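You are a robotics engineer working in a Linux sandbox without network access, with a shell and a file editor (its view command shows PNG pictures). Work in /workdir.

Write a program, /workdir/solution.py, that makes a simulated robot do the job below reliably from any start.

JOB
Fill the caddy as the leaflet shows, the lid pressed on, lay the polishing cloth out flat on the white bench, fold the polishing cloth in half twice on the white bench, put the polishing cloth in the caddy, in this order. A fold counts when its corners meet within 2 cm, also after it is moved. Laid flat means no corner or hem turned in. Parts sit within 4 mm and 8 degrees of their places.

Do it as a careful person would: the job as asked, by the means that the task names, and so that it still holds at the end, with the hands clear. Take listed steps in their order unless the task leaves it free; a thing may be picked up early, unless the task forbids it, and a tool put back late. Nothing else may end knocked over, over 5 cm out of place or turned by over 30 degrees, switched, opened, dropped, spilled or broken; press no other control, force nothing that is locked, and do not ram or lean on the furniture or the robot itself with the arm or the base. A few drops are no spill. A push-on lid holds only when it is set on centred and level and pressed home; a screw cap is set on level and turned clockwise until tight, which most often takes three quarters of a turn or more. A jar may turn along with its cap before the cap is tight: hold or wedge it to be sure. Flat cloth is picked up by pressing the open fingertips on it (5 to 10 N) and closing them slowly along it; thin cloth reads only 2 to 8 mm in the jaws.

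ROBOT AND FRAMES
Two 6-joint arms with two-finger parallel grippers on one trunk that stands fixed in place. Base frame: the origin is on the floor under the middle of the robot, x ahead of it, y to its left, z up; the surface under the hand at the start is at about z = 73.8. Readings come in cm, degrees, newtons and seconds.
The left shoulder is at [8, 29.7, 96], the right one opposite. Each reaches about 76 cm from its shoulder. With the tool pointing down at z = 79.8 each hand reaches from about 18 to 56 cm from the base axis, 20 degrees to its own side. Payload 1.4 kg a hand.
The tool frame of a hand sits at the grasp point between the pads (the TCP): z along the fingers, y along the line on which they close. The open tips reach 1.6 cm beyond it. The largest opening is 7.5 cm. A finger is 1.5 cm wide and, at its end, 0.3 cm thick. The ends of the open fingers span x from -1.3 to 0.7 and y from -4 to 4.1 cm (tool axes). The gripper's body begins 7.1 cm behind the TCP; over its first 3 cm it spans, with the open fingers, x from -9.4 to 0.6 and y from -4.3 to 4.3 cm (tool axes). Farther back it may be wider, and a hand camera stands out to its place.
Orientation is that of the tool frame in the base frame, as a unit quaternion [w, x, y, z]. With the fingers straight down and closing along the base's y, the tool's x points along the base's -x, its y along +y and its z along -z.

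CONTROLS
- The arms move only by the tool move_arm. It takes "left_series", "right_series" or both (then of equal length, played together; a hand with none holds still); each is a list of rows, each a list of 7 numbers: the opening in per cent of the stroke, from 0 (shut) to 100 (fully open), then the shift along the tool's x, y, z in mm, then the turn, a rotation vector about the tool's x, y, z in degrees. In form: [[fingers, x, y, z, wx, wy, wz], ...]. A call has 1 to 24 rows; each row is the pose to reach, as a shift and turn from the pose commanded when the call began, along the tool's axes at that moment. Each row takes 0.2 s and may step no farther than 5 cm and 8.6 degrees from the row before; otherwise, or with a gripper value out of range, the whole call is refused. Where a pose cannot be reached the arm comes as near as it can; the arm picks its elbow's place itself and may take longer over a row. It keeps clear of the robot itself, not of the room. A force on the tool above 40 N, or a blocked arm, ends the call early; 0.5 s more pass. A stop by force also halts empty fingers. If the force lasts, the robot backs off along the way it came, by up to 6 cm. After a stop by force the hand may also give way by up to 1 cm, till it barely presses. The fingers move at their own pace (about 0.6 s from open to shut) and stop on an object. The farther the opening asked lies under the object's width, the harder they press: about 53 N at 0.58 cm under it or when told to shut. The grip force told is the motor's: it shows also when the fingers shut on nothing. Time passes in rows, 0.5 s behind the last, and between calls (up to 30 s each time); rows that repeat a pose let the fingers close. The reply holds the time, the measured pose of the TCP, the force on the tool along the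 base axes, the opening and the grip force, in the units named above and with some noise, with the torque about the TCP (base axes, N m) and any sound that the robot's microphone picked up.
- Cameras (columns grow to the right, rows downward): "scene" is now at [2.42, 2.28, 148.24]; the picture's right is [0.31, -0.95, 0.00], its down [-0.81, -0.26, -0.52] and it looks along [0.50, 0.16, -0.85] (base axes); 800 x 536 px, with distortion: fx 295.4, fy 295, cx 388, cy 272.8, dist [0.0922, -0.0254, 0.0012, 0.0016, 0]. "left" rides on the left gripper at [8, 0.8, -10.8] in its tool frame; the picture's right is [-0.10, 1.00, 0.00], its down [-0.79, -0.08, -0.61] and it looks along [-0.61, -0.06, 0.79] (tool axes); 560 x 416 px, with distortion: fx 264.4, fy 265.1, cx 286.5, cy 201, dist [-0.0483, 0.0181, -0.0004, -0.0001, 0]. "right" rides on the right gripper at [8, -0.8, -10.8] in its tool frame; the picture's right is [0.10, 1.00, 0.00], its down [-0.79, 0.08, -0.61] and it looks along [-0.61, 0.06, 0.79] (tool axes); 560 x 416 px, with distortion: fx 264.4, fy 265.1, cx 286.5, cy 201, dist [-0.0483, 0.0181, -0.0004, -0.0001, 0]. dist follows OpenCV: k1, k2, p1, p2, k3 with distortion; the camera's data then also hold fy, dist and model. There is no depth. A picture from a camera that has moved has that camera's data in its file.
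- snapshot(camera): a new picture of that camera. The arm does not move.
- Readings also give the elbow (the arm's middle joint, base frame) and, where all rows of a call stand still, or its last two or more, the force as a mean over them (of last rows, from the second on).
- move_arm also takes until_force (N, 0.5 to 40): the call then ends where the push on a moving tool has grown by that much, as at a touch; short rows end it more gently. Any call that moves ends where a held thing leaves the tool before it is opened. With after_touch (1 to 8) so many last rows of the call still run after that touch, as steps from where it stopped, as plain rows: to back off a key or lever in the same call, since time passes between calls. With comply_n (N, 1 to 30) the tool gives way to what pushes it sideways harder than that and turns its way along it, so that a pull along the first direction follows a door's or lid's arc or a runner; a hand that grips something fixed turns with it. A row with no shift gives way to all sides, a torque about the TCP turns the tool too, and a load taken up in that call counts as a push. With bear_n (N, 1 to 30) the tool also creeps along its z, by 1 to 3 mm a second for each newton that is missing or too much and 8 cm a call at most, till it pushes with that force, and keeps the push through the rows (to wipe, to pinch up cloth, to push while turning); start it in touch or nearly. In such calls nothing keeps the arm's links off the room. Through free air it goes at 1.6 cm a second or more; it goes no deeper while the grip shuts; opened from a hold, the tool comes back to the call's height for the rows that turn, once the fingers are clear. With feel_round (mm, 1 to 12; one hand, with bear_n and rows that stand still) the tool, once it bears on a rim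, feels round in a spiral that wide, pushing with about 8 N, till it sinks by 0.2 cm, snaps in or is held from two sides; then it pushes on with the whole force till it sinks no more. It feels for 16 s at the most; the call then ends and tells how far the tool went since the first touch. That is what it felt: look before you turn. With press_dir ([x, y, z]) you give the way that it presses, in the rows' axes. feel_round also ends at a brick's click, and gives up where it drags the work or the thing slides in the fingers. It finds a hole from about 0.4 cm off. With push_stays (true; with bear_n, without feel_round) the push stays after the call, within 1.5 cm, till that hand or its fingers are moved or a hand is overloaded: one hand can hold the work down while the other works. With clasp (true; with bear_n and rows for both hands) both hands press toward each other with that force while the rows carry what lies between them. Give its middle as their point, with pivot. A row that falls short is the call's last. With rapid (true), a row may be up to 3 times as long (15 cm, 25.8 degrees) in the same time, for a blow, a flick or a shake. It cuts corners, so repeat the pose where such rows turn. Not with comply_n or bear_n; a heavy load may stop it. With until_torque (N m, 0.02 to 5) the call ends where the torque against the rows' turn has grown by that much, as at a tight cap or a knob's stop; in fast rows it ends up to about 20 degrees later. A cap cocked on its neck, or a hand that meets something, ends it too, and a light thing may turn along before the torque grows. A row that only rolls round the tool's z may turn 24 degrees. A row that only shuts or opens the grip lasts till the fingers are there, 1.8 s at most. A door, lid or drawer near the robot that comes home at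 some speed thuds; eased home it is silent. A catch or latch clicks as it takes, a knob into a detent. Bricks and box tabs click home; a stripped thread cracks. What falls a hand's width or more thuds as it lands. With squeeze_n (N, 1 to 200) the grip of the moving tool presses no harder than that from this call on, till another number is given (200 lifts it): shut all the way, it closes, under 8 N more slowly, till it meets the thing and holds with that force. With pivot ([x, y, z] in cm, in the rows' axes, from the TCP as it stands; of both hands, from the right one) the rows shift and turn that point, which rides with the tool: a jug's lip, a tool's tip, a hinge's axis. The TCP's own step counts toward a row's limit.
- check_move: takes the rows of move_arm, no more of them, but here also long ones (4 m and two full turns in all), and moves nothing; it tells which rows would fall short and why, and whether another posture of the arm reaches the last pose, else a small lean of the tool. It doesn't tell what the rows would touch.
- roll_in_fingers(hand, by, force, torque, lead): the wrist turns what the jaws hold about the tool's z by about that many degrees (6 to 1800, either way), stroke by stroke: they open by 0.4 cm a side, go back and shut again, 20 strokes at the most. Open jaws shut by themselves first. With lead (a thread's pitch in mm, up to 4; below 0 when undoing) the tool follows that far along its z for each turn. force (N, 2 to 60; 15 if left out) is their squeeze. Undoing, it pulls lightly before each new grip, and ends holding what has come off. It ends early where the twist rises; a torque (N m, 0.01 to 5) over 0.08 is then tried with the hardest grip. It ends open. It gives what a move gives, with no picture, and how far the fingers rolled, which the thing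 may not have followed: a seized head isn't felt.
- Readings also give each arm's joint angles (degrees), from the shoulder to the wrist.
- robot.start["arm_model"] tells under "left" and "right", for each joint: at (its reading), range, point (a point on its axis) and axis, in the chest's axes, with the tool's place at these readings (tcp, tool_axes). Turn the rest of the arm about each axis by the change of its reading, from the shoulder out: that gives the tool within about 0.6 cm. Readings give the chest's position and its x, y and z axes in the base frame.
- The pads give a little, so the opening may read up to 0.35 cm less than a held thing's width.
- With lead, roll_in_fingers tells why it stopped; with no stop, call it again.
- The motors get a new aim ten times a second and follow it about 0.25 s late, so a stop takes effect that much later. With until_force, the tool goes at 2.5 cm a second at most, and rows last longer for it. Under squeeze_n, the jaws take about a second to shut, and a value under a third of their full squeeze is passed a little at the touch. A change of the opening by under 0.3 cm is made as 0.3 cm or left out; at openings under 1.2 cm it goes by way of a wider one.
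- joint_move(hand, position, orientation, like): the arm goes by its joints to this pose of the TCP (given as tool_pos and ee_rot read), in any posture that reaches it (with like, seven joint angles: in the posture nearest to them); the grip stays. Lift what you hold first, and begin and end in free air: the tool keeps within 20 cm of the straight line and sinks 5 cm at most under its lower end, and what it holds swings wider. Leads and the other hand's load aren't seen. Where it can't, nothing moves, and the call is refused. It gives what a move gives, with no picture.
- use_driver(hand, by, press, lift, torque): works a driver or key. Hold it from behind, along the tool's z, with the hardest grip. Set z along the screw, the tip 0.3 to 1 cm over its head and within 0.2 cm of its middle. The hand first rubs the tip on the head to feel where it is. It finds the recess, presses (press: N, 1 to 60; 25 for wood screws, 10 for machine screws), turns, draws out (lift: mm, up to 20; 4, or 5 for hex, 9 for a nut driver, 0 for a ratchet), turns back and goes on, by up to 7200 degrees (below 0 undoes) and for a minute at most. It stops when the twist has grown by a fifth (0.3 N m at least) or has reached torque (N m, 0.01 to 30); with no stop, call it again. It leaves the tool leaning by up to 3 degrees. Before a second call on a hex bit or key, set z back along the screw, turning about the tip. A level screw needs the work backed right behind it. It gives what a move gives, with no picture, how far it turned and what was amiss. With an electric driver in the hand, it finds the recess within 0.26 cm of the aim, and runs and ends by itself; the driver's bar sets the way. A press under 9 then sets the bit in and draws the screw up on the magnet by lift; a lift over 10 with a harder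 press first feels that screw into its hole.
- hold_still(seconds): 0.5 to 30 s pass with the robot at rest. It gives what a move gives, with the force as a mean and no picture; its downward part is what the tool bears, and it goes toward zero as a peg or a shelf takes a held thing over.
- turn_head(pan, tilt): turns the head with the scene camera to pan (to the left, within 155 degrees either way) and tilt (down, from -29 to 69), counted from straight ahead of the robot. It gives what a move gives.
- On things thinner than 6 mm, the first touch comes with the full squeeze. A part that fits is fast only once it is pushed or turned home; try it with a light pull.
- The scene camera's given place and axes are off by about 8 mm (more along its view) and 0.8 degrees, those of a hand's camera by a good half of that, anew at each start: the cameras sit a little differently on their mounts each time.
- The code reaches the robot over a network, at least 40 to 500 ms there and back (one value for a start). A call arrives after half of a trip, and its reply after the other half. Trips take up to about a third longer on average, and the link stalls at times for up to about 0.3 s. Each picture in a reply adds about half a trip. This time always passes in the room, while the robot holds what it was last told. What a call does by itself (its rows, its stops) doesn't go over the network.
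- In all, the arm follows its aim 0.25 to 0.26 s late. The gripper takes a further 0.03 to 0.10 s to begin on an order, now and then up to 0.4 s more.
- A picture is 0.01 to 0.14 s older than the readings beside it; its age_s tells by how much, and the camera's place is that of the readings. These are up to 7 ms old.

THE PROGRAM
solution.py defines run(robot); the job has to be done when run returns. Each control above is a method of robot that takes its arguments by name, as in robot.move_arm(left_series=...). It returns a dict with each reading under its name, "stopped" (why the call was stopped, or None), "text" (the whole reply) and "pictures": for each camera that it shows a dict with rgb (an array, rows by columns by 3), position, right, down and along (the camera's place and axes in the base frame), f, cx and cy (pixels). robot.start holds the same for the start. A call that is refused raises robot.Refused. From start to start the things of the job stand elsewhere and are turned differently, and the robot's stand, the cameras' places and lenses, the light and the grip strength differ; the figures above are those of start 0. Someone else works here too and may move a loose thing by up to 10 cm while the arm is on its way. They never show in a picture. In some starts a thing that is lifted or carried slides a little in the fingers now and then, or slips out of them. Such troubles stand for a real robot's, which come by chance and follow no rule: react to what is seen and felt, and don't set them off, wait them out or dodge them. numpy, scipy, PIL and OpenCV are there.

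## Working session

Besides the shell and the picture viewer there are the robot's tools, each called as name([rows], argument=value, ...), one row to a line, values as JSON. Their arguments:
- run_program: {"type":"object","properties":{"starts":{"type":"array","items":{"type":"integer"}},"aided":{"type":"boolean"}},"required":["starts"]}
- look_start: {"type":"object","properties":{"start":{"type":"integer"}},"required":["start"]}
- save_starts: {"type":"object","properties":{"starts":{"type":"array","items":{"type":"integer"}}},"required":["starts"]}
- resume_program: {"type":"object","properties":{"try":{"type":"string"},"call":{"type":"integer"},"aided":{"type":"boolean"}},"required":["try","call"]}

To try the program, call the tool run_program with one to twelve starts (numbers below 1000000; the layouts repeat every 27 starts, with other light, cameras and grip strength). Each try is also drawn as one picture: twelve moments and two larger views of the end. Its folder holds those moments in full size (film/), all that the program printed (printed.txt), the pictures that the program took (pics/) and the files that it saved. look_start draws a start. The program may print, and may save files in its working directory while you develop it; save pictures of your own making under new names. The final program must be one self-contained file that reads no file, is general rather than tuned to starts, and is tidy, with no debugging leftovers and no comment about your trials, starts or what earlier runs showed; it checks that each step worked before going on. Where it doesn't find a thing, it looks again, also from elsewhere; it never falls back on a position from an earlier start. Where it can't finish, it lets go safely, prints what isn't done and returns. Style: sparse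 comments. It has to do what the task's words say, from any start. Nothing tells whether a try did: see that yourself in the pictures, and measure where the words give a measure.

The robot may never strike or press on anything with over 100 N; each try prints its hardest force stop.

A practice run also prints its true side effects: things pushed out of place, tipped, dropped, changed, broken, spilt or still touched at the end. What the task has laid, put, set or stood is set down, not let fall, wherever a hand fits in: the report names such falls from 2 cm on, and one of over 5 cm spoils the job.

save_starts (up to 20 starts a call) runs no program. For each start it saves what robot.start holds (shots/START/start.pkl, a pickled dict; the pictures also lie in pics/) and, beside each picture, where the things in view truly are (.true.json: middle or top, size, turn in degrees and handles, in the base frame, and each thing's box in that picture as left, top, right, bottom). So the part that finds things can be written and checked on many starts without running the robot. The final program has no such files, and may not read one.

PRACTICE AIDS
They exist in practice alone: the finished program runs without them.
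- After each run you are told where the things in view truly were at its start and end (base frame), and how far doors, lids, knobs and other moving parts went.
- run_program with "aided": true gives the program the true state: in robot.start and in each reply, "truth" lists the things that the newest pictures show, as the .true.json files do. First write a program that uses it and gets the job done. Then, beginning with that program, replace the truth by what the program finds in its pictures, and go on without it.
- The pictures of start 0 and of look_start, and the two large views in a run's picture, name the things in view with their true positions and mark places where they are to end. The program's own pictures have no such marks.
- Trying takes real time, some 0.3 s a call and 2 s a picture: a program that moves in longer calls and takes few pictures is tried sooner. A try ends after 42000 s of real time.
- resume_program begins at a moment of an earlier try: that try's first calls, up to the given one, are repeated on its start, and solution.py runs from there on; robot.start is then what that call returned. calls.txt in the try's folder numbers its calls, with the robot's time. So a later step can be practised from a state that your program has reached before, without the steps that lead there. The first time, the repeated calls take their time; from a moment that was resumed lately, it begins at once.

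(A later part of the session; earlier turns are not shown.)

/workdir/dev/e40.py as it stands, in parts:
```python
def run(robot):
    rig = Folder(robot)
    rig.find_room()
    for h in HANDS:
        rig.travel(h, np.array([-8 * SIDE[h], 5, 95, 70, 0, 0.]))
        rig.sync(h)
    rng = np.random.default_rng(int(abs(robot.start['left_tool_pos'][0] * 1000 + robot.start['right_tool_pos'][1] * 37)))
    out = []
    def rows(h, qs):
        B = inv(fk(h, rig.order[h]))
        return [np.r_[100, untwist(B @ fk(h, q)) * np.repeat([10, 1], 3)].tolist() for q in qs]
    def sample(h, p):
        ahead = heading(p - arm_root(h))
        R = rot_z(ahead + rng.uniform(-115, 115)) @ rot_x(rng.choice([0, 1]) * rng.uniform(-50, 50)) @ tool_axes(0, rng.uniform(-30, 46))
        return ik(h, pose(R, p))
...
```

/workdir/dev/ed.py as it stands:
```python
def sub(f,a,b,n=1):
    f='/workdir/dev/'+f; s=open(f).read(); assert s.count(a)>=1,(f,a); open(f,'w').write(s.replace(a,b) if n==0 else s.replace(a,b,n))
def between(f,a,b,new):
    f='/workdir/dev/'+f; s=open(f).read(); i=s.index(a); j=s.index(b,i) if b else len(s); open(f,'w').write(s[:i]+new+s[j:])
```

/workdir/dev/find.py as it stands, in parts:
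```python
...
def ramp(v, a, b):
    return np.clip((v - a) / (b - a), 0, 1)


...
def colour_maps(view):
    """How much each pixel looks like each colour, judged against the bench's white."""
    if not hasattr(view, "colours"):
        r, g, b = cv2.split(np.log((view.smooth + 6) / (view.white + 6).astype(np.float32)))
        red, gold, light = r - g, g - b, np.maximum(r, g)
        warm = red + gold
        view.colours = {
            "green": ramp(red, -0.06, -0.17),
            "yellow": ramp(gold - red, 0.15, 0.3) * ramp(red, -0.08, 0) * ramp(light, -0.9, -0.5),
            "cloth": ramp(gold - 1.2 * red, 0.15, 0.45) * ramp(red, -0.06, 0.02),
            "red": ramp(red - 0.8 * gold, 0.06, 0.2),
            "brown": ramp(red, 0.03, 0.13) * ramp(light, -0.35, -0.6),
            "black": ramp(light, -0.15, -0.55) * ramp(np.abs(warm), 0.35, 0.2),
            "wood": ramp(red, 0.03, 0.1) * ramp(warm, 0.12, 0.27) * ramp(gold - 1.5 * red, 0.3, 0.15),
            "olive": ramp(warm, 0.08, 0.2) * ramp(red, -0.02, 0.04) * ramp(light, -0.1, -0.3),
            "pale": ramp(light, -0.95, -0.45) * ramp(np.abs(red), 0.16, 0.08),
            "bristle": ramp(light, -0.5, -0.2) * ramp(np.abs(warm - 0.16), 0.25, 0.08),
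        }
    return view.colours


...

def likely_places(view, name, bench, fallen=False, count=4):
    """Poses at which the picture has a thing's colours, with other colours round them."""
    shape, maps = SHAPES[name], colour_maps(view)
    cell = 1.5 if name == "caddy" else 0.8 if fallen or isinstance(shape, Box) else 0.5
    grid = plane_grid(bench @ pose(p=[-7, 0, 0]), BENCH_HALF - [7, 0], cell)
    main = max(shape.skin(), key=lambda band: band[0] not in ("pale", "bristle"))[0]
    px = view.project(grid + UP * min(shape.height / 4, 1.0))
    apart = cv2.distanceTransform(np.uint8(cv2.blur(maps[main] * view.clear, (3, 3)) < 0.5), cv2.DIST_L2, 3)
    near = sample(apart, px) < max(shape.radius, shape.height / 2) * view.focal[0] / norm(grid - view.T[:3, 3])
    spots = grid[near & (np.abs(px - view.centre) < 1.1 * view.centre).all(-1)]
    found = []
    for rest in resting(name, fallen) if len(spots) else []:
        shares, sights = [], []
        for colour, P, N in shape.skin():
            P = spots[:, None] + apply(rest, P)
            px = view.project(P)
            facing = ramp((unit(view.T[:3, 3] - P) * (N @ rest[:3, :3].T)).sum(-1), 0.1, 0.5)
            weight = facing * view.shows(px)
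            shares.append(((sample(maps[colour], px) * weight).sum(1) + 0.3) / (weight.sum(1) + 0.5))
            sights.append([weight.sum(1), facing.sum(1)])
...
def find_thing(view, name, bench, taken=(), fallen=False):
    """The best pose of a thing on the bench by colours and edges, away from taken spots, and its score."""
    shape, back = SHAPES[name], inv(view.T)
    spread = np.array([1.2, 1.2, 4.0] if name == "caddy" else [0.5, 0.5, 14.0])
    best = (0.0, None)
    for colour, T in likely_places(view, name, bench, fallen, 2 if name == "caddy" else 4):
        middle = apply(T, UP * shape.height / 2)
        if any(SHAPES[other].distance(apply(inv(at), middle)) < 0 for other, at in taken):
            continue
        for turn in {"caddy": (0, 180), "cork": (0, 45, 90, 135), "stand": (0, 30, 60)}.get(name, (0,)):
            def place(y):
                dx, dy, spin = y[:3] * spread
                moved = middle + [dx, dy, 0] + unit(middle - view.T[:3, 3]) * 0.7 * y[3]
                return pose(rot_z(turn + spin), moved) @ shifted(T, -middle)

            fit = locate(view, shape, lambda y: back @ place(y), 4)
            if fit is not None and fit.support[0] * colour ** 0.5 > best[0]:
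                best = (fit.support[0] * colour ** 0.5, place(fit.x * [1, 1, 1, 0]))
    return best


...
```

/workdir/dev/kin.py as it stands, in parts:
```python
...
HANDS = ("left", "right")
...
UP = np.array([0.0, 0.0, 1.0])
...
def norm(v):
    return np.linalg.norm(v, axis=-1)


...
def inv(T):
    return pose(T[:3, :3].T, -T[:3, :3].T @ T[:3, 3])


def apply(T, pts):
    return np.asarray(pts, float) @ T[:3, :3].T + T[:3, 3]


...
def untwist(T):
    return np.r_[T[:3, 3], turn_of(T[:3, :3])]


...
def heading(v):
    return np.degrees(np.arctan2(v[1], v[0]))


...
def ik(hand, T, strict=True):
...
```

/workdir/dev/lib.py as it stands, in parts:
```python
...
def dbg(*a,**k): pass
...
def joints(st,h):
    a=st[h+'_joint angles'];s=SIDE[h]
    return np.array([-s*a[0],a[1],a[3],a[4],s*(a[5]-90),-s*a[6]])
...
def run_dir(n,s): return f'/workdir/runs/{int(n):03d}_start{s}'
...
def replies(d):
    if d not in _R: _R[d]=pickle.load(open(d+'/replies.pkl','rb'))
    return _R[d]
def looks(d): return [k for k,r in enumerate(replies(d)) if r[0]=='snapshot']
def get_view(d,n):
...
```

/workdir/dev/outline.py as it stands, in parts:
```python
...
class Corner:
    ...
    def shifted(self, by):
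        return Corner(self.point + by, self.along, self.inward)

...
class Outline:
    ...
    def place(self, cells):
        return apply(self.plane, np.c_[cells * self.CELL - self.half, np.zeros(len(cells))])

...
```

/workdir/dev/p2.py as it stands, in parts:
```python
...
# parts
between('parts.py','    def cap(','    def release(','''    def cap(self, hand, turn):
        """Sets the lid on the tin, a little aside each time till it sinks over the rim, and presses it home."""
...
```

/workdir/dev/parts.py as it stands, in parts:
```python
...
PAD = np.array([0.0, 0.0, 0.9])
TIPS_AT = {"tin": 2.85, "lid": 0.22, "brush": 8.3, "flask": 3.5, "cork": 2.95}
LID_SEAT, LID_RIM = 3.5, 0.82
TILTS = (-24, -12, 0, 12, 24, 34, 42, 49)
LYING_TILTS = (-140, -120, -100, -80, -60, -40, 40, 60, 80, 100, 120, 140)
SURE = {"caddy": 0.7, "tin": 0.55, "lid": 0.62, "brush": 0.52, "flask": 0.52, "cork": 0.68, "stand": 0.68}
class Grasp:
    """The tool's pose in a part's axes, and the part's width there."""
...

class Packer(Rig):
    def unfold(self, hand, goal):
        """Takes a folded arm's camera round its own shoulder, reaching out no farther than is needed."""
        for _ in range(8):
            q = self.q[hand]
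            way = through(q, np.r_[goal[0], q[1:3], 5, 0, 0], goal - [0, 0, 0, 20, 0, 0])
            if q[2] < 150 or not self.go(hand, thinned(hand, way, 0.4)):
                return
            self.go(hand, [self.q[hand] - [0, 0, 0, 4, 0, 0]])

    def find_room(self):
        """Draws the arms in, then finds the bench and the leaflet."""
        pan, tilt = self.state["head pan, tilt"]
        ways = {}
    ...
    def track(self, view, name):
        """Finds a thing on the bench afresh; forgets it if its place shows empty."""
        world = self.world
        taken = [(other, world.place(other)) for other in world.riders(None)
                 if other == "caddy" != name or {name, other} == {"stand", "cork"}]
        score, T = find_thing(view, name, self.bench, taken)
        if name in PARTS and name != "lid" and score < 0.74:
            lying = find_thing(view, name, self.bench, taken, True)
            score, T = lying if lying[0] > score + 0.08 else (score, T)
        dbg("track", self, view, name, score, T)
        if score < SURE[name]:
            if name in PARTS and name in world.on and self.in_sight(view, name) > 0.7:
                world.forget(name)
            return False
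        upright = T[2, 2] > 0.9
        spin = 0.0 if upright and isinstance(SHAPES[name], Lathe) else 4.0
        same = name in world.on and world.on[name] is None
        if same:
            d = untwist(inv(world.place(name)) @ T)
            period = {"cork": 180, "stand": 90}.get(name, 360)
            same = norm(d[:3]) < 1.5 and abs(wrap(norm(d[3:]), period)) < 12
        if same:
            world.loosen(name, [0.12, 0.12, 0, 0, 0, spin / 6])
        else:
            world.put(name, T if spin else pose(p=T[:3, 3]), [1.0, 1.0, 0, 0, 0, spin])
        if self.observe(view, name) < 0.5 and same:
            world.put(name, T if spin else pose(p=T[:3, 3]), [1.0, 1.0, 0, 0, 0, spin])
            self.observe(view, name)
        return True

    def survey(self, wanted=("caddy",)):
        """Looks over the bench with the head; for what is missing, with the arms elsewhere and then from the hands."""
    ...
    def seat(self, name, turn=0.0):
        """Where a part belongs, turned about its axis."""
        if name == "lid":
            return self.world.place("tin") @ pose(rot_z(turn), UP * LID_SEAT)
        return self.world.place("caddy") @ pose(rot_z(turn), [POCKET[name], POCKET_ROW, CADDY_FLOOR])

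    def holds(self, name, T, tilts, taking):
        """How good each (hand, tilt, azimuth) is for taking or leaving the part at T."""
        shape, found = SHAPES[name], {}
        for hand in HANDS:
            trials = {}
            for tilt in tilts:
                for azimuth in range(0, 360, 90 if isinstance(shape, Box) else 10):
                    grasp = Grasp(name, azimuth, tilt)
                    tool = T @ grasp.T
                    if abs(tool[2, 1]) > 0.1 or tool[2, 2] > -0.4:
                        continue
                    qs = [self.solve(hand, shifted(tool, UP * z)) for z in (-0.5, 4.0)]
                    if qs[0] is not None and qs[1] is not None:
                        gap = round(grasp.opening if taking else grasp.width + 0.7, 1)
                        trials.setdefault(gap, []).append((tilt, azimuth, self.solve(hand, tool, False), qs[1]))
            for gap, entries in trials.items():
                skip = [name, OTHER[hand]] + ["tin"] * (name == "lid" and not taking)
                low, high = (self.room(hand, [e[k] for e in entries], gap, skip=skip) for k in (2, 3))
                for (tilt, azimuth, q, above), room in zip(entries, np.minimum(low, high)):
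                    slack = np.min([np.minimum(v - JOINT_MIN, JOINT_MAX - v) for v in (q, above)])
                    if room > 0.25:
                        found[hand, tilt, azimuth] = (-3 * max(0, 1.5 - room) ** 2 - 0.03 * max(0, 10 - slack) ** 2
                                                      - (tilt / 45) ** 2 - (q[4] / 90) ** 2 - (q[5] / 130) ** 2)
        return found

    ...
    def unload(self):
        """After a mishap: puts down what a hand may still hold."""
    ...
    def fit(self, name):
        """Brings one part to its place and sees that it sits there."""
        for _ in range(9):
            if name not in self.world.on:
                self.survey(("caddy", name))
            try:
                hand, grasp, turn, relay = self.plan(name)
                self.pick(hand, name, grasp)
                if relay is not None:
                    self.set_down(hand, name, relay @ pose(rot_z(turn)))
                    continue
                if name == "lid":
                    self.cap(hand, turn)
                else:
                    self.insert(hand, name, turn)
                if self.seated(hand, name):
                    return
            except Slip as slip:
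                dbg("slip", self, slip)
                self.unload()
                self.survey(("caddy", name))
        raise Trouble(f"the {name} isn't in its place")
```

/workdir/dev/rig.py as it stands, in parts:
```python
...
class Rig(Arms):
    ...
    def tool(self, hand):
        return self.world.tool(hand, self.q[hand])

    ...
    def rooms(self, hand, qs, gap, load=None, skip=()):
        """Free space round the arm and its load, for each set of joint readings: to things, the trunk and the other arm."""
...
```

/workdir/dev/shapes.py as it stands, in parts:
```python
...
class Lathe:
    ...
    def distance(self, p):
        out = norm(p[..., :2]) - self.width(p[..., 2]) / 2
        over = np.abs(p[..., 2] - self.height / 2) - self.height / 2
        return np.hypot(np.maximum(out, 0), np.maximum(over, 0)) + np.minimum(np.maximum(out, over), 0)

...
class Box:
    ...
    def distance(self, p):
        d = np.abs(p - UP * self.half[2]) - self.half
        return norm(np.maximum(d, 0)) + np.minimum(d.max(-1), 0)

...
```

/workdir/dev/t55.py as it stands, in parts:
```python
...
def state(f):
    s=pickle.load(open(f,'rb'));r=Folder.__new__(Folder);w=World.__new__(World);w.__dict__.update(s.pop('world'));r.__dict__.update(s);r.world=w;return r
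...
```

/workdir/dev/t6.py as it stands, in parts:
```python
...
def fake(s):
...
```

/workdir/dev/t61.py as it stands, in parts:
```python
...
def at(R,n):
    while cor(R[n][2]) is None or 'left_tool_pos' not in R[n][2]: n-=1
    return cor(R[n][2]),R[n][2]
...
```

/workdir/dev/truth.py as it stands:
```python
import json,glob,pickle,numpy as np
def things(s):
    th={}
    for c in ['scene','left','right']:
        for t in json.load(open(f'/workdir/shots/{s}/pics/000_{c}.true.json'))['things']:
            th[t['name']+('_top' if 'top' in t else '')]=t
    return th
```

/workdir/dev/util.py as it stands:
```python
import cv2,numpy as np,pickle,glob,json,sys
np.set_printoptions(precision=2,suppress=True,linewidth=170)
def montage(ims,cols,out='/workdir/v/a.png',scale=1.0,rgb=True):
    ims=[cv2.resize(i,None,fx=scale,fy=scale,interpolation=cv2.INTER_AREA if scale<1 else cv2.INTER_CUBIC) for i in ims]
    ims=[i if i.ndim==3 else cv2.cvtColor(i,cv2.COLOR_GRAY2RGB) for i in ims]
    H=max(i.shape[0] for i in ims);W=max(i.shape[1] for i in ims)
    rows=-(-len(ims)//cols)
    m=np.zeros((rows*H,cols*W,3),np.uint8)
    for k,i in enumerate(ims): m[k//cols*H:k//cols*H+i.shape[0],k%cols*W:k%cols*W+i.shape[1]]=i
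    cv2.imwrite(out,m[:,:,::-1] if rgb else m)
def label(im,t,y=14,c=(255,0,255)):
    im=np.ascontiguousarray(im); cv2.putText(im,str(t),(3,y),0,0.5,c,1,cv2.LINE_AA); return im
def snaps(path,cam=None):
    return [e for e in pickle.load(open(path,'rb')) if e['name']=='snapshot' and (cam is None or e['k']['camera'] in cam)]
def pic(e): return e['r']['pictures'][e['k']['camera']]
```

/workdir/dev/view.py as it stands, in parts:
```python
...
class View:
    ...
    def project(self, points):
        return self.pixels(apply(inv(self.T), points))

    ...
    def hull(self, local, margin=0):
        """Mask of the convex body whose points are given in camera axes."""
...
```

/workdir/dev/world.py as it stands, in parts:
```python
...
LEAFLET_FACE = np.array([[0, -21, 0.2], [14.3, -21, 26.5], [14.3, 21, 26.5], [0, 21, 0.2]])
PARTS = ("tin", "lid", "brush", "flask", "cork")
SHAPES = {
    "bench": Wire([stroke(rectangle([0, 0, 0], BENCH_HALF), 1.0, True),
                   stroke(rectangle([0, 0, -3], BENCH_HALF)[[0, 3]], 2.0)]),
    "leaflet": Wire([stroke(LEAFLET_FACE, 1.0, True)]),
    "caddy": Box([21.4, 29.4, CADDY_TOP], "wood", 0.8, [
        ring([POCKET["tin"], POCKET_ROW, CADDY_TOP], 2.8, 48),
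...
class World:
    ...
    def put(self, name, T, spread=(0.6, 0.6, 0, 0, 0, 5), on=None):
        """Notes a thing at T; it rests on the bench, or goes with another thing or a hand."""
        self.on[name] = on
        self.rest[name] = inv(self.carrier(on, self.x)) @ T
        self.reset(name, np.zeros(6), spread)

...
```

View /workdir/v/a.png

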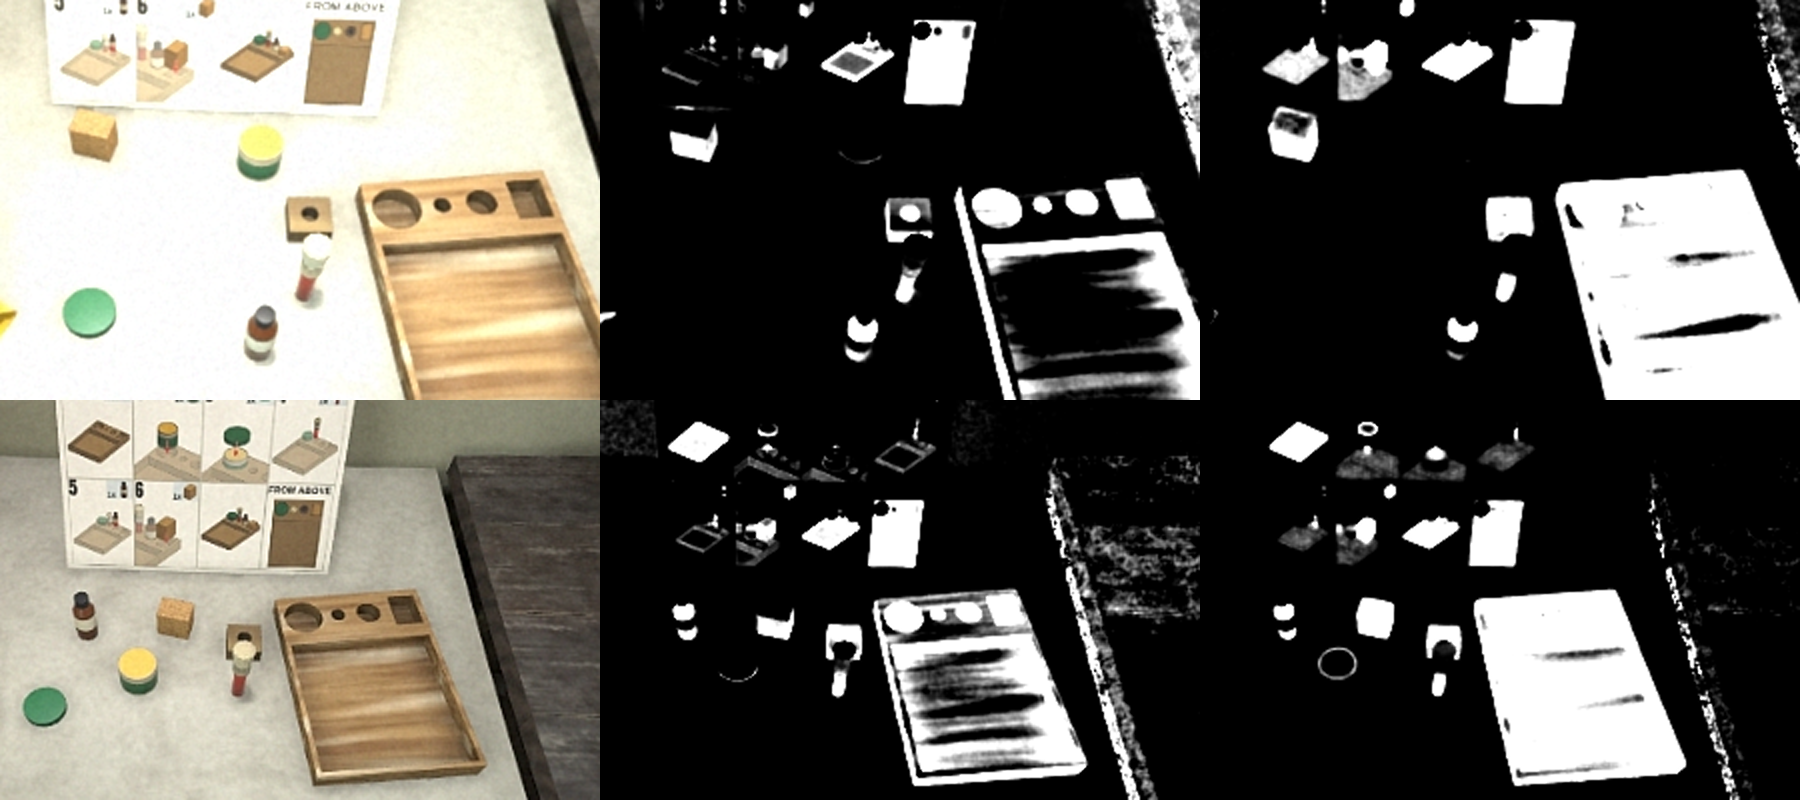

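```bash
cd /workdir/dev && cat > e1.py <<'EOF'
from ed import *
sub('find.py', "ramp(light, -0.1, -0.3),", "ramp(light, -0.03, -0.15),")
sub('find.py', "def likely_places(view, name, bench, fallen=False, count=4):", "def likely_places(view, name, bench, taken, fallen):")
sub('find.py', """    spots = grid[near & (np.abs(px - view.centre) < 1.1 * view.centre).all(-1)]
    found = []
""", """    spots = grid[near & (np.abs(px - view.centre) < 1.1 * view.centre).all(-1) & vacant(view, grid, taken)]
    found, count = [], 2 if name == "caddy" else 4
""")
sub('find.py', '''def likely_places(''', '''def vacant(view, spots, taken):
    """Which spots are neither in one of the things nor behind the leaflet."""
    free = np.ones(spots.shape[:-1], bool)
    for name, T in taken:
        if name == "leaflet":
            free &= sample(np.float32(view.hull(apply(inv(view.T) @ T, LEAFLET_FACE), -3)), view.project(spots)) < 0.5
        else:
            free &= SHAPES[name].distance(apply(inv(T), spots + UP)) > 0
    return free


def likely_places(''')
sub('find.py', """in likely_places(view, name, bench, fallen, 2 if name == "caddy" else 4):""", "in likely_places(view, name, bench, taken, fallen):")
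sub('find.py', """        if any(SHAPES[other].distance(apply(inv(at), middle)) < 0 for other, at in taken):
            continue
""", "")
sub('parts.py', """if other == "caddy" != name or {name""", """if name != other in ("caddy", "leaflet") or {name""")
sub('parts.py', '''class Packer(Rig):
''', '''class Packer(Rig):
    def __init__(self, robot):
        super().__init__(robot)
        self.mishaps = []

''')
sub('parts.py', '''    def holds(self, name, T, tilts, taking):''', '''    def misgiving(self, hand, name, tool):
        """Against a pose in which something hides the part from the hand's camera, or in which it went wrong before."""
        hidden = max(0, 1 - self.distance(apply(tool, SIGHT_LINE), [name, "cloth"]).min())
        changes = [untwist(inv(tool) @ T) for other, T in self.mishaps if other == hand]
        return 1.5 * hidden + sum(norm(d[:3]) < 12 and norm(d[3:]) < 35 for d in changes)

    def holds(self, name, T, tilts, taking):''')
sub('parts.py', """- (tilt / 45) ** 2 - (q[4] / 90) ** 2 - (q[5] / 130) ** 2)""", """- (tilt / 45) ** 2 - (q[4] / 90) ** 2 - (q[5] / 130) ** 2
                                                      - self.misgiving(hand, name, self.world.tool(hand, q)))""")
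sub('parts.py', """TIPS_AT = {""", """SIGHT_LINE = np.linspace([2.5, 0, -2], [7, 0, -9], 6)
TIPS_AT = {""")
sub('parts.py', """        for _ in range(9):
            if name not in self.world.on:
                self.survey(("caddy", name))
            try:
""", """        self.mishaps, hand = [], HANDS[0]
        for _ in range(12):
            if name not in self.world.on:
                self.survey(("caddy", name))
            try:
""")
sub('parts.py', """                dbg("slip", self, slip)
                self.unload()""", """                dbg("slip", self, slip)
                self.mishaps.append((hand, self.tool(hand)))
                self.unload()""")
EOF
python e1.py; grep -n "LEAFLET_FACE" *.py | grep -v "^t[0-9]\|state" | head -3 | cut -c1-200; grep -n "def distance" -A6 shapes.py | head -30
cat > t63.py <<'EOF'
from t55 import *
import lib
lib.dbg=lambda k,*a:k=='track' and print('%s %.2f'%(a[2],a[3]),a[4] is not None and a[4][:2,3].round(0),end=' | ')
for s,n in ((184,8),(184,118),(187,8)):
    d=run_dir(127,s);v=get_view(d,n)
    r=state(sorted(glob.glob(d+'/state_*.pkl'))[0])
    for name in ('cork','stand'):
        r.track(v,name)
    print()
EOF
python t63.py; python t6.py 19 2 17 26 56 71 53
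```

```text
e1.py:14:            free &= sample(np.float32(view.hull(apply(inv(view.T) @ T, LEAFLET_FACE), -3)), view.project(spots)) < 0.5
find.py:94:            free &= sample(np.float32(view.hull(apply(inv(view.T) @ T, LEAFLET_FACE), -3)), view.project(spots)) < 0.5
rig.py:111:                top = LEAFLET_FACE[2]
53:    def distance(self, p):
54-        out = norm(p[..., :2]) - self.width(p[..., 2]) / 2
55-        over = np.abs(p[..., 2] - self.height / 2) - self.height / 2
56-        return np.hypot(np.maximum(out, 0), np.maximum(over, 0)) + np.minimum(np.maximum(out, over), 0)
57-
58-    def edges(self, eye):
59-        parts = [ring([0, 0, z], r, int(12 + 10 * r)) for r, z in self.profile[self.rims]]
--
85:    def distance(self, p):
86-        d = np.abs(p - UP * self.half[2]) - self.half
87-        return norm(np.maximum(d, 0)) + np.minimum(d.max(-1), 0)
88-
89-    def edges(self, eye):
90-        middle = UP * self.half[2]
91-        eye = eye - middle
cork 0.79 [65.  2.] | stand 0.72 [ 50. -23.] | 
cork 0.71 [63. -5.] | stand 0.87 [ 50. -23.] | 
cork 0.88 [59. 19.] | stand 0.69 [57.  7.] | Traceback (most recent call last):
  File "/workdir/dev/t6.py", line 25, in <module>
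    try: r.plan(n)
         ~~~~~~^^^
  File "/workdir/dev/parts.py", line 228, in plan
    takes = self.holds(name, T, tilts, True)
  File "/workdir/dev/parts.py", line 197, in holds
    - self.misgiving(hand, name, self.world.tool(hand, q)))
      ~~~~~~~~~~~~~~^^^^^^^^^^^^^^^^^^^^^^^^^^^^^^^^^^^^^^
  File "/workdir/dev/parts.py", line 171, in misgiving
    changes = [untwist(inv(tool) @ T) for other, T in self.mishaps if other == hand]
                                                      ^^^^^^^^^^^^
AttributeError: 'Packer' object has no attribute 'mishaps'
```

```bash
cd /workdir/dev && cat > e1.py <<'EOF'
from ed import *
sub('parts.py', '''    def __init__(self, robot):
        super().__init__(robot)
        self.mishaps = []
''', '''    mishaps = ()
''')
EOF
python e1.py; (python t6.py 19 2 17 26 > /tmp/a.txt & python t6.py 56 71 53 80 107 > /tmp/b.txt; wait); cat /tmp/a.txt /tmp/b.txt; ./lg 127 187 376 400 "look\|obs" 170 | head -40
```

```text
19  | tin -0.6 r t24 | lid -0.1 r t12 | brush -1.1 r t34 | flask -0.8 r t0 | cork -2.0 r t34 2s
2  | tin -0.0 r t0 | lid -0.0 r t0 | brush -0.2 r t12 | flask -1.0 r t-24 | cork -42.0 r t0 RELAY 5s
17  | tin -5.5 l t34 RELAY | lid -inf (0,3) | brush -6.4 l t34 RELAY | flask -5.8 r t49 | cork -2.9 r t49 9s
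26  | tin -0.0 r t0 | lid -0.3 r t0 | brush -0.1 r t12 | flask -inf (0,57) | cork -0.2 r t0 3s
56  | tin -0.0 r t0 | lid -0.0 r t0 | brush -0.2 r t12 | flask -1.0 r t-24 | cork -42.0 r t0 RELAY 5s
71  | tin -5.5 l t34 RELAY | lid -inf (0,3) | brush -5.6 r t49 | flask -5.6 r t49 | cork -2.9 r t49 9s
53  | tin -0.0 r t0 | lid -0.3 r t0 | brush -0.1 r t12 | flask -inf (0,57) | cork -0.2 r t0 3s
80  | tin -1.1 r t34 | lid -0.7 r t24 | brush -1.7 r t42 | flask -0.6 r t0 | cork -1.7 r t34 1s
107  | tin -2.4 l t49 | lid -1.8 r t42 | brush -inf (0,133) | flask -0.3 r t0 | cork -2.7 r t34 3s
376 517s follow l n1 [-0.53 0.29 0.18 0.73 -1.61 0.07] r n1 [ 0.08 -0.07 -0.36 -1.57 1.19 -0.05] 
376 517s lay -4.42 l [-4 17]>[36 24] roll 42>76 tilt 0 bank 0 lean 5 r [-9 46]>[31 53] roll -22>12 tilt 46 bank 0 lean 4
378 524s follow l n26 [-0.16 -0.2 0.04 2.47 -1.02 0.02] r n26 [ 0.42 -0.4 -0.22 -2.66 1.41 -0.01] 
381 534s follow l n27 [-0.77 -0.05 0.73 -1.09 -1.1 0.31] r n27 [ 0.35 0.19 -0.98 1.05 0.81 0.35] 
382 536s ! {'left': "row 1 (row 1: the arm can't take that pose from this posture; short by 0.0 cm and 3.0 degrees)"}
383 537s follow l n11 [ 1.56 15.03 -16.04 1.19 0.51 1.13] r n11 [-1.01 7.89 -0.77 -3.63 -0.74 -0.52] short: row 3 (row 3: the arm can't take that pose from t
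383 537s route left 69 -2.18 [2.6 2.6]
383 537s route left 69 -2.18 [2.6 2.6]
383 537s route left 69 -2.18 [2.6 2.6]
383 537s route right 71 0.30 [0.26 2.6 ]
386 563s follow r n67 [-3. 1.5 -0.66 2.01 0.6 -1.56] 
388 563s CLOTH 0 area 0.50 flaw 15.23 open 0.48 
388 563s hold 1.27 inf l [20.5 56.4] 0.67 r [16.6 36.6] 0.85
388 563s hold 1.27 0.84 l [16.6 36.6] 0.85 r [20.5 56.4] 0.67
388 563s route left 72 -2.82 [2.6 1.28]
388 563s SLIP the left arm has no free way
388 563s route left 68 -2.82 [2.6 2.6]
388 563s route left 68 -2.82 [2.6 2.6]
388 563s route left 68 -2.82 [2.6 2.6]
389 563s CLOTH 0 area 0.50 flaw 15.27 open 0.48 
389 563s hold 0.74 inf l [16.7 36.5] 0.81 r [40.4 28.5] 0.11
389 563s hold 0.74 2.33 l [40.4 28.5] 0.11 r [16.7 36.5] 0.81
389 563s hold 0.70 inf l [30.8 58.5] 0.15 r [40.4 28.5] 0.11
389 563s hold 0.70 inf l [40.4 28.5] 0.11 r [30.8 58.5] 0.15
389 563s hold 0.22 2.34 l [40.4 28.5] 0.11 r [18. 44.] 0.04
389 563s hold 0.22 inf l [18. 44.] 0.04 r [40.4 28.5] 0.11
389 563s hold 0.20 inf l [18. 44.] 0.04 r [30.8 58.5] 0.15
389 563s hold 0.20 inf l [30.8 58.5] 0.15 r [18. 44.] 0.04
389 563s route right 58 0.52 [2.6 2.32]
390 588s follow r n19 [-0.33 -0.25 0.4 0.36 0.18 -0.07] 
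392 591s follow r n10 [-0.15 -0.02 0.14 -0.59 0.06 -0.04] 
392 591s touch right [0.22 0.04 0.08]
393 592s follow r n3 [ 0.44 -0.05 -0.2 -0.12 -0.18 -0.02] 
394 593s follow r n3 [-0.1 0.47 -1.29 -0.98 0.11 0.15] 
395 594s touch right [0.26 0.93 0.29]
400 599s follow r n1 [-0.04 -0.46 0.86 -0.94 0.02 0.3 ] 
```

```bash
cd /workdir/dev; cat > t64.py <<'EOF'
from t6 import *
for s in map(int,sys.argv[1:]):
    r=fake(s);b=r.bench
    print(s,'robot in bench',apply(inv(b),np.zeros(3))[:2].round(0),'yaw',round(heading(b[:3,0])),{n:r.world.place(n)[:2,3].round(0).astype(int).tolist() for n in r.world.on if n not in('leaflet','stand')},'caddy yaw',round(heading(r.world.place('caddy')[:3,0])) if 'caddy' in r.world.on else '')
EOF
python t64.py 2 29 56 17 44 71 98 125 26 53 80 107 134 18 45 72 99; cat kin.py | sed -n 1,200p | grep -n "JOINT_M\|def \|^[A-Z_, ]* =" | cut -c1-160
```

```text
2 robot in bench [-60.  -2.] yaw -32 {'tin': [38, -18], 'lid': [34, -8], 'brush': [53, -19], 'flask': [28, -31], 'cork': [42, -31], 'caddy': [27, -52]} caddy yaw 68
29 robot in bench [-60.  -2.] yaw -32 {'tin': [38, -18], 'lid': [34, -8], 'brush': [53, -19], 'flask': [28, -31], 'cork': [42, -31], 'caddy': [27, -52]} caddy yaw 68
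56 robot in bench [-60.  -2.] yaw -32 {'tin': [38, -18], 'lid': [34, -8], 'brush': [53, -19], 'flask': [28, -31], 'cork': [42, -31], 'caddy': [27, -52]} caddy yaw 68
17 robot in bench [-75. -10.] yaw -6 {'tin': [66, 17], 'lid': [79, -1], 'brush': [62, 8], 'flask': [61, -2], 'cork': [53, 7], 'caddy': [63, -28]} caddy yaw -90
44 robot in bench [-75. -10.] yaw -6 {'tin': [66, 17], 'lid': [79, -1], 'brush': [62, 8], 'flask': [61, -2], 'cork': [53, 7], 'caddy': [63, -28]} caddy yaw -90
71 robot in bench [-75. -10.] yaw -6 {'tin': [66, 17], 'lid': [79, -1], 'brush': [62, 8], 'flask': [61, -2], 'cork': [53, 7], 'caddy': [63, -28]} caddy yaw -90
98 robot in bench [-55.   1.] yaw -6 {'tin': [45, 9], 'lid': [58, -9], 'brush': [41, 1], 'flask': [40, -10], 'cork': [32, -1], 'caddy': [42, -36]} caddy yaw -90
125 robot in bench [-75. -10.] yaw -6 {'tin': [66, 17], 'lid': [79, -1], 'brush': [62, 8], 'flask': [61, -2], 'cork': [53, 7], 'caddy': [63, -28]} caddy yaw -90
26 robot in bench [-66.   0.] yaw -54 {'tin': [47, -44], 'lid': [37, -56], 'brush': [37, -64], 'flask': [18, -36], 'cork': [34, -42], 'caddy': [3, -60]} caddy yaw -136
53 robot in bench [-66.   0.] yaw -54 {'tin': [47, -44], 'lid': [37, -56], 'brush': [37, -64], 'flask': [18, -36], 'cork': [34, -42], 'caddy': [3, -60]} caddy yaw -136
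80 robot in bench [-81.  -5.] yaw -54 {'tin': [60, -54], 'lid': [49, -66], 'brush': [50, -73], 'flask': [30, -45], 'cork': [47, -52], 'caddy': [16, -69]} caddy yaw -136
107 robot in bench [-61. -15.] yaw -9 {'tin': [62, 18], 'lid': [63, 2], 'brush': [69, -3], 'flask': [35, 2], 'cork': [52, 10], 'caddy': [42, -24]} caddy yaw -91
134 robot in bench [-81.  -5.] yaw -54 {'tin': [60, -54], 'lid': [49, -66], 'brush': [50, -73], 'flask': [30, -45], 'cork': [47, -52], 'caddy': [16, -69]} caddy yaw -136
18 robot in bench [-69.  -1.] yaw -36 {'tin': [44, -32], 'lid': [50, -24], 'brush': [52, -35], 'flask': [33, -32], 'cork': [53, -48], 'caddy': [28, -60]} caddy yaw -142
45 robot in bench [-69.  -1.] yaw -36 {'tin': [44, -32], 'lid': [50, -24], 'brush': [52, -35], 'flask': [33, -32], 'cork': [53, -48], 'caddy': [28, -60]} caddy yaw -142
72 robot in bench [-68.  -2.] yaw 9 {'tin': [54, 8], 'lid': [53, 18], 'brush': [61, 12], 'flask': [46, 0], 'cork': [72, 4], 'caddy': [62, -22]} caddy yaw -97
99 robot in bench [-68.  -2.] yaw 9 {'tin': [54, 8], 'lid': [53, 18], 'brush': [61, 12], 'flask': [46, 0], 'cork': [72, 4], 'caddy': [62, -22]} caddy yaw -97
11:HANDS = ("left", "right")
12:SIDE = {"left": 1.0, "right": -1.0}
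13:OTHER = {"left": "right", "right": "left"}
14:UP = np.array([0.0, 0.0, 1.0])
20:def unit(v):
25:def norm(v):
29:def rot_x(a):
34:def rot_y(a):
39:def rot_z(a):
44:def rot_vec(v):
48:def turn_of(R):
52:def pose(R=None, p=(0, 0, 0)):
53:    T = np.eye(4)
60:def inv(T):
64:def apply(T, pts):
68:def shifted(T, d):
72:def twist(v):
76:def untwist(T):
80:def blend(A, B, t):
84:def wrap(a, period=360.0):
88:def heading(v):
92:def toward(a):
96:def tool_axes(azimuth, tilt):
103:SHOULDER_OUT, UPPER_ARM, WRIST_LINK = 2.0, 26.4, 7.4
104:FOREARM = np.array([24.5, 0.0, 6.0])
105:WRIST_TO_TCP = np.array([4.4, 0.0, 16.63])
106:TOOL_AT_ZERO = np.array([[0.0, 0, 1], [0, 1, 0], [-1, 0, 0]])
107:JOINT_MIN = np.array([-145.0, -52, 27, -87, -86, -116])
108:JOINT_MAX = np.array([145.0, 116, 172, 87, 86, 116])
111:def arm_root(hand):
115:def chain(hand, q):
117:    R = rot_z(q[0])
119:    R = R @ rot_y(q[1])
121:    R = R @ rot_y(q[2] - 90)
123:    R = R @ rot_y(q[3])
125:    R = R @ rot_z(q[4]) @ rot_x(q[5]) @ TOOL_AT_ZERO
129:def fk(hand, q):
133:def ik(hand, T, strict=True):
134:    R = T[:3, :3]
137:    M = rot_z(-q1) @ R @ TOOL_AT_ZERO.T
151:    if strict and ((q < JOINT_MIN) | (q > JOINT_MAX)).any():
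156:def jacobian(hand, q):
```

```bash
cd /workdir/dev && cat > t65.py <<'EOF'
from t6 import *
r=fake(2)
for n in PARTS[:4]: r.world.put(n,r.seat(n),on='caddy')
S=r.seat('cork');print(S[:3,3],SHAPES['cork'].half,[r.seat(n)[:2,3].round(0) for n in PARTS])
print({k:round(v,1) for k,v in r.holds('cork',S,TILTS,False).items()})
print({k:round(v,1) for k,v in r.holds('cork',r.world.place('cork'),TILTS,True).items()})
for az in range(0,360,90):
  for tilt in (-42,-34,-24,-12,0,12,24,34):
    g=Grasp('cork',az,tilt);T=S@g.T;q=ik('right',T,False);q2=ik('right',shifted(T,UP*4),False)
    if abs(q[5])<135: print(az,tilt,q.round(0),q2.round(0)[1:4],r.rooms('right',[q,q2],g.width+.7,skip=['cork','left']).min(0).round(1))
EOF
python t65.py; ls -d /workdir/runs/*_start{2,29,56,83,110} 2>/dev/null
```

```text
[ 19.75 -41.12  74.1 ] [1.75 2.45 2.38] [array([ 14., -55.]), array([ 14., -55.]), array([ 16., -50.]), array([ 18., -46.]), array([ 20., -41.])]
{}
{('right', -24, 0): np.float64(-1.0), ('right', -24, 180): np.float64(-0.4), ('right', -12, 0): np.float64(-0.8), ('right', -12, 180): np.float64(-0.2), ('right', 0, 0): np.float64(-1.8), ('right', 0, 180): np.float64(-0.2), ('right', 12, 180): np.float64(-0.3), ('right', 24, 180): np.float64(-0.6), ('right', 34, 180): np.float64(-1.0), ('right', 42, 180): np.float64(-1.4), ('right', 49, 180): np.float64(-2.6), ('right', -24, 90): np.float64(-0.8), ('right', -12, 90): np.float64(-0.1), ('right', 0, 90): np.float64(-0.0), ('right', 12, 90): np.float64(-0.1), ('right', 24, 90): np.float64(-0.4), ('right', 34, 90): np.float64(-0.7), ('right', 42, 90): np.float64(-1.0), ('right', 49, 90): np.float64(-1.3)}
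0 -42 [  8.  31. 147.  27. -35. -52.] [ 20. 146.  38.] [ 1.7 -0.3  8. ]
0 -34 [  4.  22. 151.  24. -30. -59.] [ 11. 149.  36.] [ 1.7 -0.5  8. ]
0 -24 [ -2.  13. 155.  21. -23. -69.] [  1. 152.  35.] [ 1.7 -1.   8. ]
0 -12 [-13.   4. 157.  21. -12. -80.] [ -7. 153.  36.] [ 1.7 -1.6  8. ]
0 0 [-25.  -2. 157.  25.   0. -93.] [-11. 152.  39.] [ 2.  -2.1  8. ]
0 12 [ -37.   -1.  154.   30.   12. -105.] [-10. 149.  44.] [ 1.6 -1.8  8. ]
0 24 [ -48.    4.  149.   37.   21. -118.] [ -4. 145.  50.] [ 0.7 -2.   8. ]
0 34 [ -56.   12.  144.   45.   28. -129.] [  4. 141.  56.] [ 0.4 -2.   8. ]
90 -42 [ -92.   86.  191. -114.   39.  117.] [-41. 187.  16.] [ 1.3 -8.9  8. ]
90 -34 [-78.  20. 191. -51.  28. 129.] [-52. 183.  29.] [ 1.2 -7.9  8. ]
180 -42 [-72.  40. 127.  48.  25.  32.] [ 32. 127.  56.] [-3.4 -0.7  8. ]
180 -34 [-70.  32. 132.  42.  22.  37.] [ 24. 131.  51.] [-3.4 -0.7  8. ]
180 -24 [-66.  23. 139.  35.  17.  43.] [ 15. 137.  46.] [-1.8 -1.4  8. ]
180 -12 [-60.  13. 146.  29.   9.  52.] [  4. 143.  41.] [-0.4 -1.8  8. ]
180 0 [-51.   4. 151.  25.   0.  61.] [ -5. 147.  38.] [ 0.3 -1.9  8. ]
180 12 [-41.  -2. 155.  23. -11.  71.] [-11. 151.  37.] [ 2.  -1.9  8. ]
180 24 [-29.  -4. 157.  23. -24.  82.] [-13. 152.  38.] [ 2. -2.  8.]
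180 34 [-19.  -0. 157.  26. -34.  94.] [-10. 152.  40.] [ 1.9 -2.   8. ]
270 -42 [-31.  49. 107.  65.  -6.  -7.] [ 42. 108.  72.] [0.8 1.5 8. ]
270 -34 [-32.  41. 115.  58.  -5.  -8.] [ 35. 114.  65.] [ 1.2 -0.2  8. ]
270 -24 [-32.  32. 124.  48.  -4. -10.] [ 25. 122.  57.] [ 1.1 -2.2  8. ]
270 -12 [-34.  20. 135.  37.  -2. -11.] [ 13. 132.  47.] [ 0.8 -3.6  8. ]
270 0 [-36.   9. 146.  26.   0. -14.] [  1. 142.  38.] [ 0.9 -5.   8. ]
270 12 [-38.  -3. 157.  15.   3. -16.] [-12. 152.  29.] [ 0.9 -6.9  8. ]
270 24 [-42. -15. 167.   5.   8. -19.] [-26. 161.  22.] [ 0.9 -5.8  8. ]
270 34 [-48. -24. 176.  -4.  14. -22.] [-38. 169.  18.] [ 1.2 -7.5  8. ]
/workdir/runs/066_start2
/workdir/runs/070_start56
```

```bash
cd /workdir/dev && python - <<'EOF'
from ed import *
sub('parts.py', "TILTS = (-24, -12, 0, 12, 24, 34, 42, 49)\n", "TILTS = (-44, -38, -24, -12, 0, 12, 24, 34, 42, 49)\n")
EOF
(python t6.py 2 26 18 0 1 3 4 5 6 7 8 9 10 > /tmp/a.txt & python t6.py 11 12 13 14 15 16 19 20 21 22 23 24 25 107 > /tmp/b.txt; wait); cat /tmp/a.txt /tmp/b.txt | sort -n
```

```text
0  | tin -1.1 l t34 | lid -1.1 l t34 | brush -0.6 r t24 | flask -4.0 l t24 RELAY | cork -1.6 r t34 6s
1  | tin -1.1 r t34 | lid -1.1 r t34 | brush -2.5 r t49 | flask -0.2 r t0 | cork -1.7 r t12 2s
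2  | tin -0.0 r t0 | lid -0.0 r t0 | brush -0.2 r t12 | flask -1.0 r t-24 | cork -5.7 r t0 RELAY 6s
3  | tin -0.0 r t0 | lid -4.3 r t49 | brush -0.0 r t0 | flask -0.9 r t-12 | cork -0.4 r t0 2s
4  | tin -0.1 r t12 | lid -1.1 r t34 | brush -0.1 r t12 | flask -1.6 r t34 | cork -1.5 r t24 2s
5  | tin -0.0 r t0 | lid -2.1 r t42 | brush -0.2 r t12 | flask -0.8 r t-12 | cork -2.1 l t34 2s
6  | tin -0.0 r t0 | lid -0.0 r t0 | brush -0.1 r t12 | flask -1.2 r t24 | cork -1.0 r t12 2s
7  | tin -3.7 l t24 RELAY | lid -3.2 l t0 RELAY | brush -4.9 l t42 RELAY | flask -2.0 r t34 | cork -1.6 r t34 14s
8  | tin -0.0 r t0 | lid -0.6 r t24 | brush -1.3 r t34 | flask -0.3 r t-12 | cork -1.9 l t42 2s
9  | tin -0.6 r t24 | lid -2.6 r t49 | brush -1.1 r t34 | flask -2.2 r t42 | cork -1.9 r t34 1s
10  | tin -0.0 r t0 | lid -0.3 r t12 | brush -0.1 r t12 | flask -0.2 r t0 | cork -1.6 r t34 2s
11  | tin -1.1 r t34 | lid -0.0 r t0 | brush -0.6 r t24 | flask -0.2 r t0 | cork -1.0 r t-12 2s
12  | tin -1.1 r t34 | lid -3.7 l t24 RELAY | brush -4.9 l t42 RELAY | flask -2.1 r t42 | cork -1.8 r t34 8s
13  | tin -1.7 l t42 | lid -1.1 r t34 | brush -0.6 r t24 | flask -1.5 r t34 | cork -1.8 r t24 2s
14  | tin -0.6 r t24 | lid -0.6 r t24 | brush -1.2 r t34 | flask -1.3 r t-24 | cork -1.7 r t34 2s
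15  | tin -0.6 r t24 | lid -0.2 r t12 | brush -0.1 r t12 | flask -1.6 r t34 | cork -0.4 r t0 2s
16  | tin -0.6 r t24 | lid -0.0 r t0 | brush -2.4 l t49 | flask -1.2 l t34 | cork -1.3 l t34 2s
18  | tin -0.1 r t12 | lid -0.1 r t12 | brush -0.1 r t12 | flask -0.3 r t0 | cork -1.0 r t12 2s
19  | tin -0.6 r t24 | lid -0.1 r t12 | brush -1.1 r t34 | flask -0.8 r t0 | cork -2.0 r t34 2s
20  | tin -1.7 r t42 | lid -1.1 r t34 | brush -1.7 r t42 | flask -6.4 l t49 RELAY | cork -1.6 r t34 5s
21  | tin -2.4 r t49 | lid -0.6 r t24 | brush -1.1 r t34 | flask -0.2 r t0 | cork -0.8 r t0 2s
22  | tin -0.6 r t24 | lid -0.1 r t0 | brush -0.0 r t0 | flask -0.2 r t0 | cork -4.2 l t42 RELAY 5s
23  | tin -0.0 r t0 | lid -0.0 r t0 | brush -0.6 r t24 | flask -0.5 r t0 | cork -0.2 r t0 2s
24  | tin -3.3 r t49 | lid -1.1 r t34 | brush -0.6 r t24 | flask -1.4 r t34 | cork -1.9 r t34 1s
25  | tin -1.8 r t42 | lid -1.8 l t42 | brush -1.7 r t42 | flask -5.7 l t0 RELAY | cork -4.5 l t24 RELAY 9s
26  | tin -0.0 r t0 | lid -0.3 r t0 | brush -0.1 r t12 | flask -4.1 r t-44 | cork -0.2 r t0 2s
107  | tin -2.4 l t49 | lid -1.8 r t42 | brush -inf (0,147) | flask -0.3 r t0 | cork -2.7 r t34 3s
```

```bash
cd /workdir/dev && python - <<'EOF'
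from ed import *
sub('parts.py', "24, 34, 42, 49)\n", "24, 34, 42, 49, 57, 65)\n")
from lib import *
d=run_dir(127,187);R=replies(d)
for n in range(377,392):
    name,k,r=R[n]
    if 'left_tool_pos' in r and name!='snapshot': print(n,name,joints(r,'left').round(0),np.round(r['left_tool_pos']),joints(r,'right').round(0),np.round(r['right_tool_pos']),[v for kk,v in r.items() if 'reach' in kk])
EOF
./lg 127 187 279 376 "look\|obs\|follow\|touch\|route\|hold\|half\|stretch" 200 | head -24
```

```text
377 move_arm [ 62. -25. 107.  86.  -5. -32.] [ 17.  42. 105.] [ 81.   7.  90.  34. -16.  19.] [ 17.  14. 106.] []
378 move_arm [ 63. -25. 108.  87.  -5. -31.] [ 16.  42. 105.] [ 82.   7.  91.  33. -18.  20.] [ 16.  15. 106.] []
379 hold_still [ 63. -25. 108.  87.  -5. -31.] [ 16.  42. 105.] [ 82.   7.  91.  33. -18.  20.] [ 16.  15. 106.] []
380 move_arm [ 23.  65.  49.  68.  -2. -70.] [52. 44. 79.] [43. 67. 52. 12.  9. -7.] [53. 16. 81.] []
381 move_arm [ 21.  76.  32.  69.  -2. -71.] [57. 45. 76.] [40. 81. 32. 15. 11. -9.] [57. 16. 78.] []
382 move_arm [ 21.  76.  32.  70.  -4. -71.] [57. 44. 76.] [39. 81. 32. 15. 10. -9.] [58. 16. 78.] ["row 1 (row 1: the arm can't take that pose from this posture; short by 0.0 cm and 3.0 degrees)"]
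383 move_arm [ 23.  83.  18.  71.  -1. -71.] [59. 48. 77.] [ 38.  83.  32.  12.  10. -10.] [60. 14. 77.] ["row 3 (row 3: the arm can't take that pose from this posture; short by 0.6 cm and 0.0 degrees)"]
384 move_arm [ 23.  83.  17.  71.  -1. -71.] [59. 48. 77.] [50. 37. 55. 39.  6. -7.] [ 42.  15. 103.] []
385 move_arm [ 23.  83.  17.  71.  -1. -71.] [59. 48. 77.] [ 62. -11.  80.  64.   2.  -3.] [ 21.  -1. 116.] []
386 move_arm [ 23.  83.  17.  71.  -1. -71.] [59. 48. 77.] [ 69. -46.  99.  82.   1.  -2.] [ 10. -18. 114.] []
387 joint_move [ 23.  83.  17.  71.  -1. -71.] [59. 48. 77.] [ 69. -46.  99.  82.   1.  -2.] [ 10. -18. 114.] []
390 move_arm [ 23.  83.  17.  71.  -1. -71.] [59. 48. 77.] [62. 59. 65.  8. -9.  5.] [38. 25. 82.] []
279 338s track None stand 0.91 [57.26 6.94 73.71] False
279 338s CLOTH 0 area 0.26 flaw 12.58 open 0.25 
279 338s STAGE s279
279 338s SITE 21.16 [45. 26.] 2
292 366s pinch l 1.0/1 0.18 [67. 12. -0.] 
294 373s lay -5.65 l [ 0 63]>[31 25] roll 145>78 tilt 12 bank 0 lean 0
303 400s CLOTH 0 area 0.37 flaw 16.05 open 0.37 
316 418s pinch l 1.1/1 0.25 [46. 0. -0.] 
317 424s lay -7.48 l [ 0 63]>[31 25] roll 25>-42 tilt 0 bank 0 lean 0
326 450s CLOTH 0 area 0.32 flaw 18.00 open 0.31 
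336 467s ! {'stopped': 'stopped in row 2 (right hand): the held thing left the tool; the commanded pose is now the measur
340 472s pinch r 1.1/0 0.00 [54. 35. -4.] 
357 492s pinch r 0.8/0 0.22 [54. 35. -4.] 
369 508s pinch l 1.1/2 0.40 [54. 0. -3.] 
376 517s lay -4.42 l [-4 17]>[36 24] roll 42>76 tilt 0 bank 0 lean 5 r [-9 46]>[31 53] roll -22>12 tilt 46 bank 0 lean 4
```

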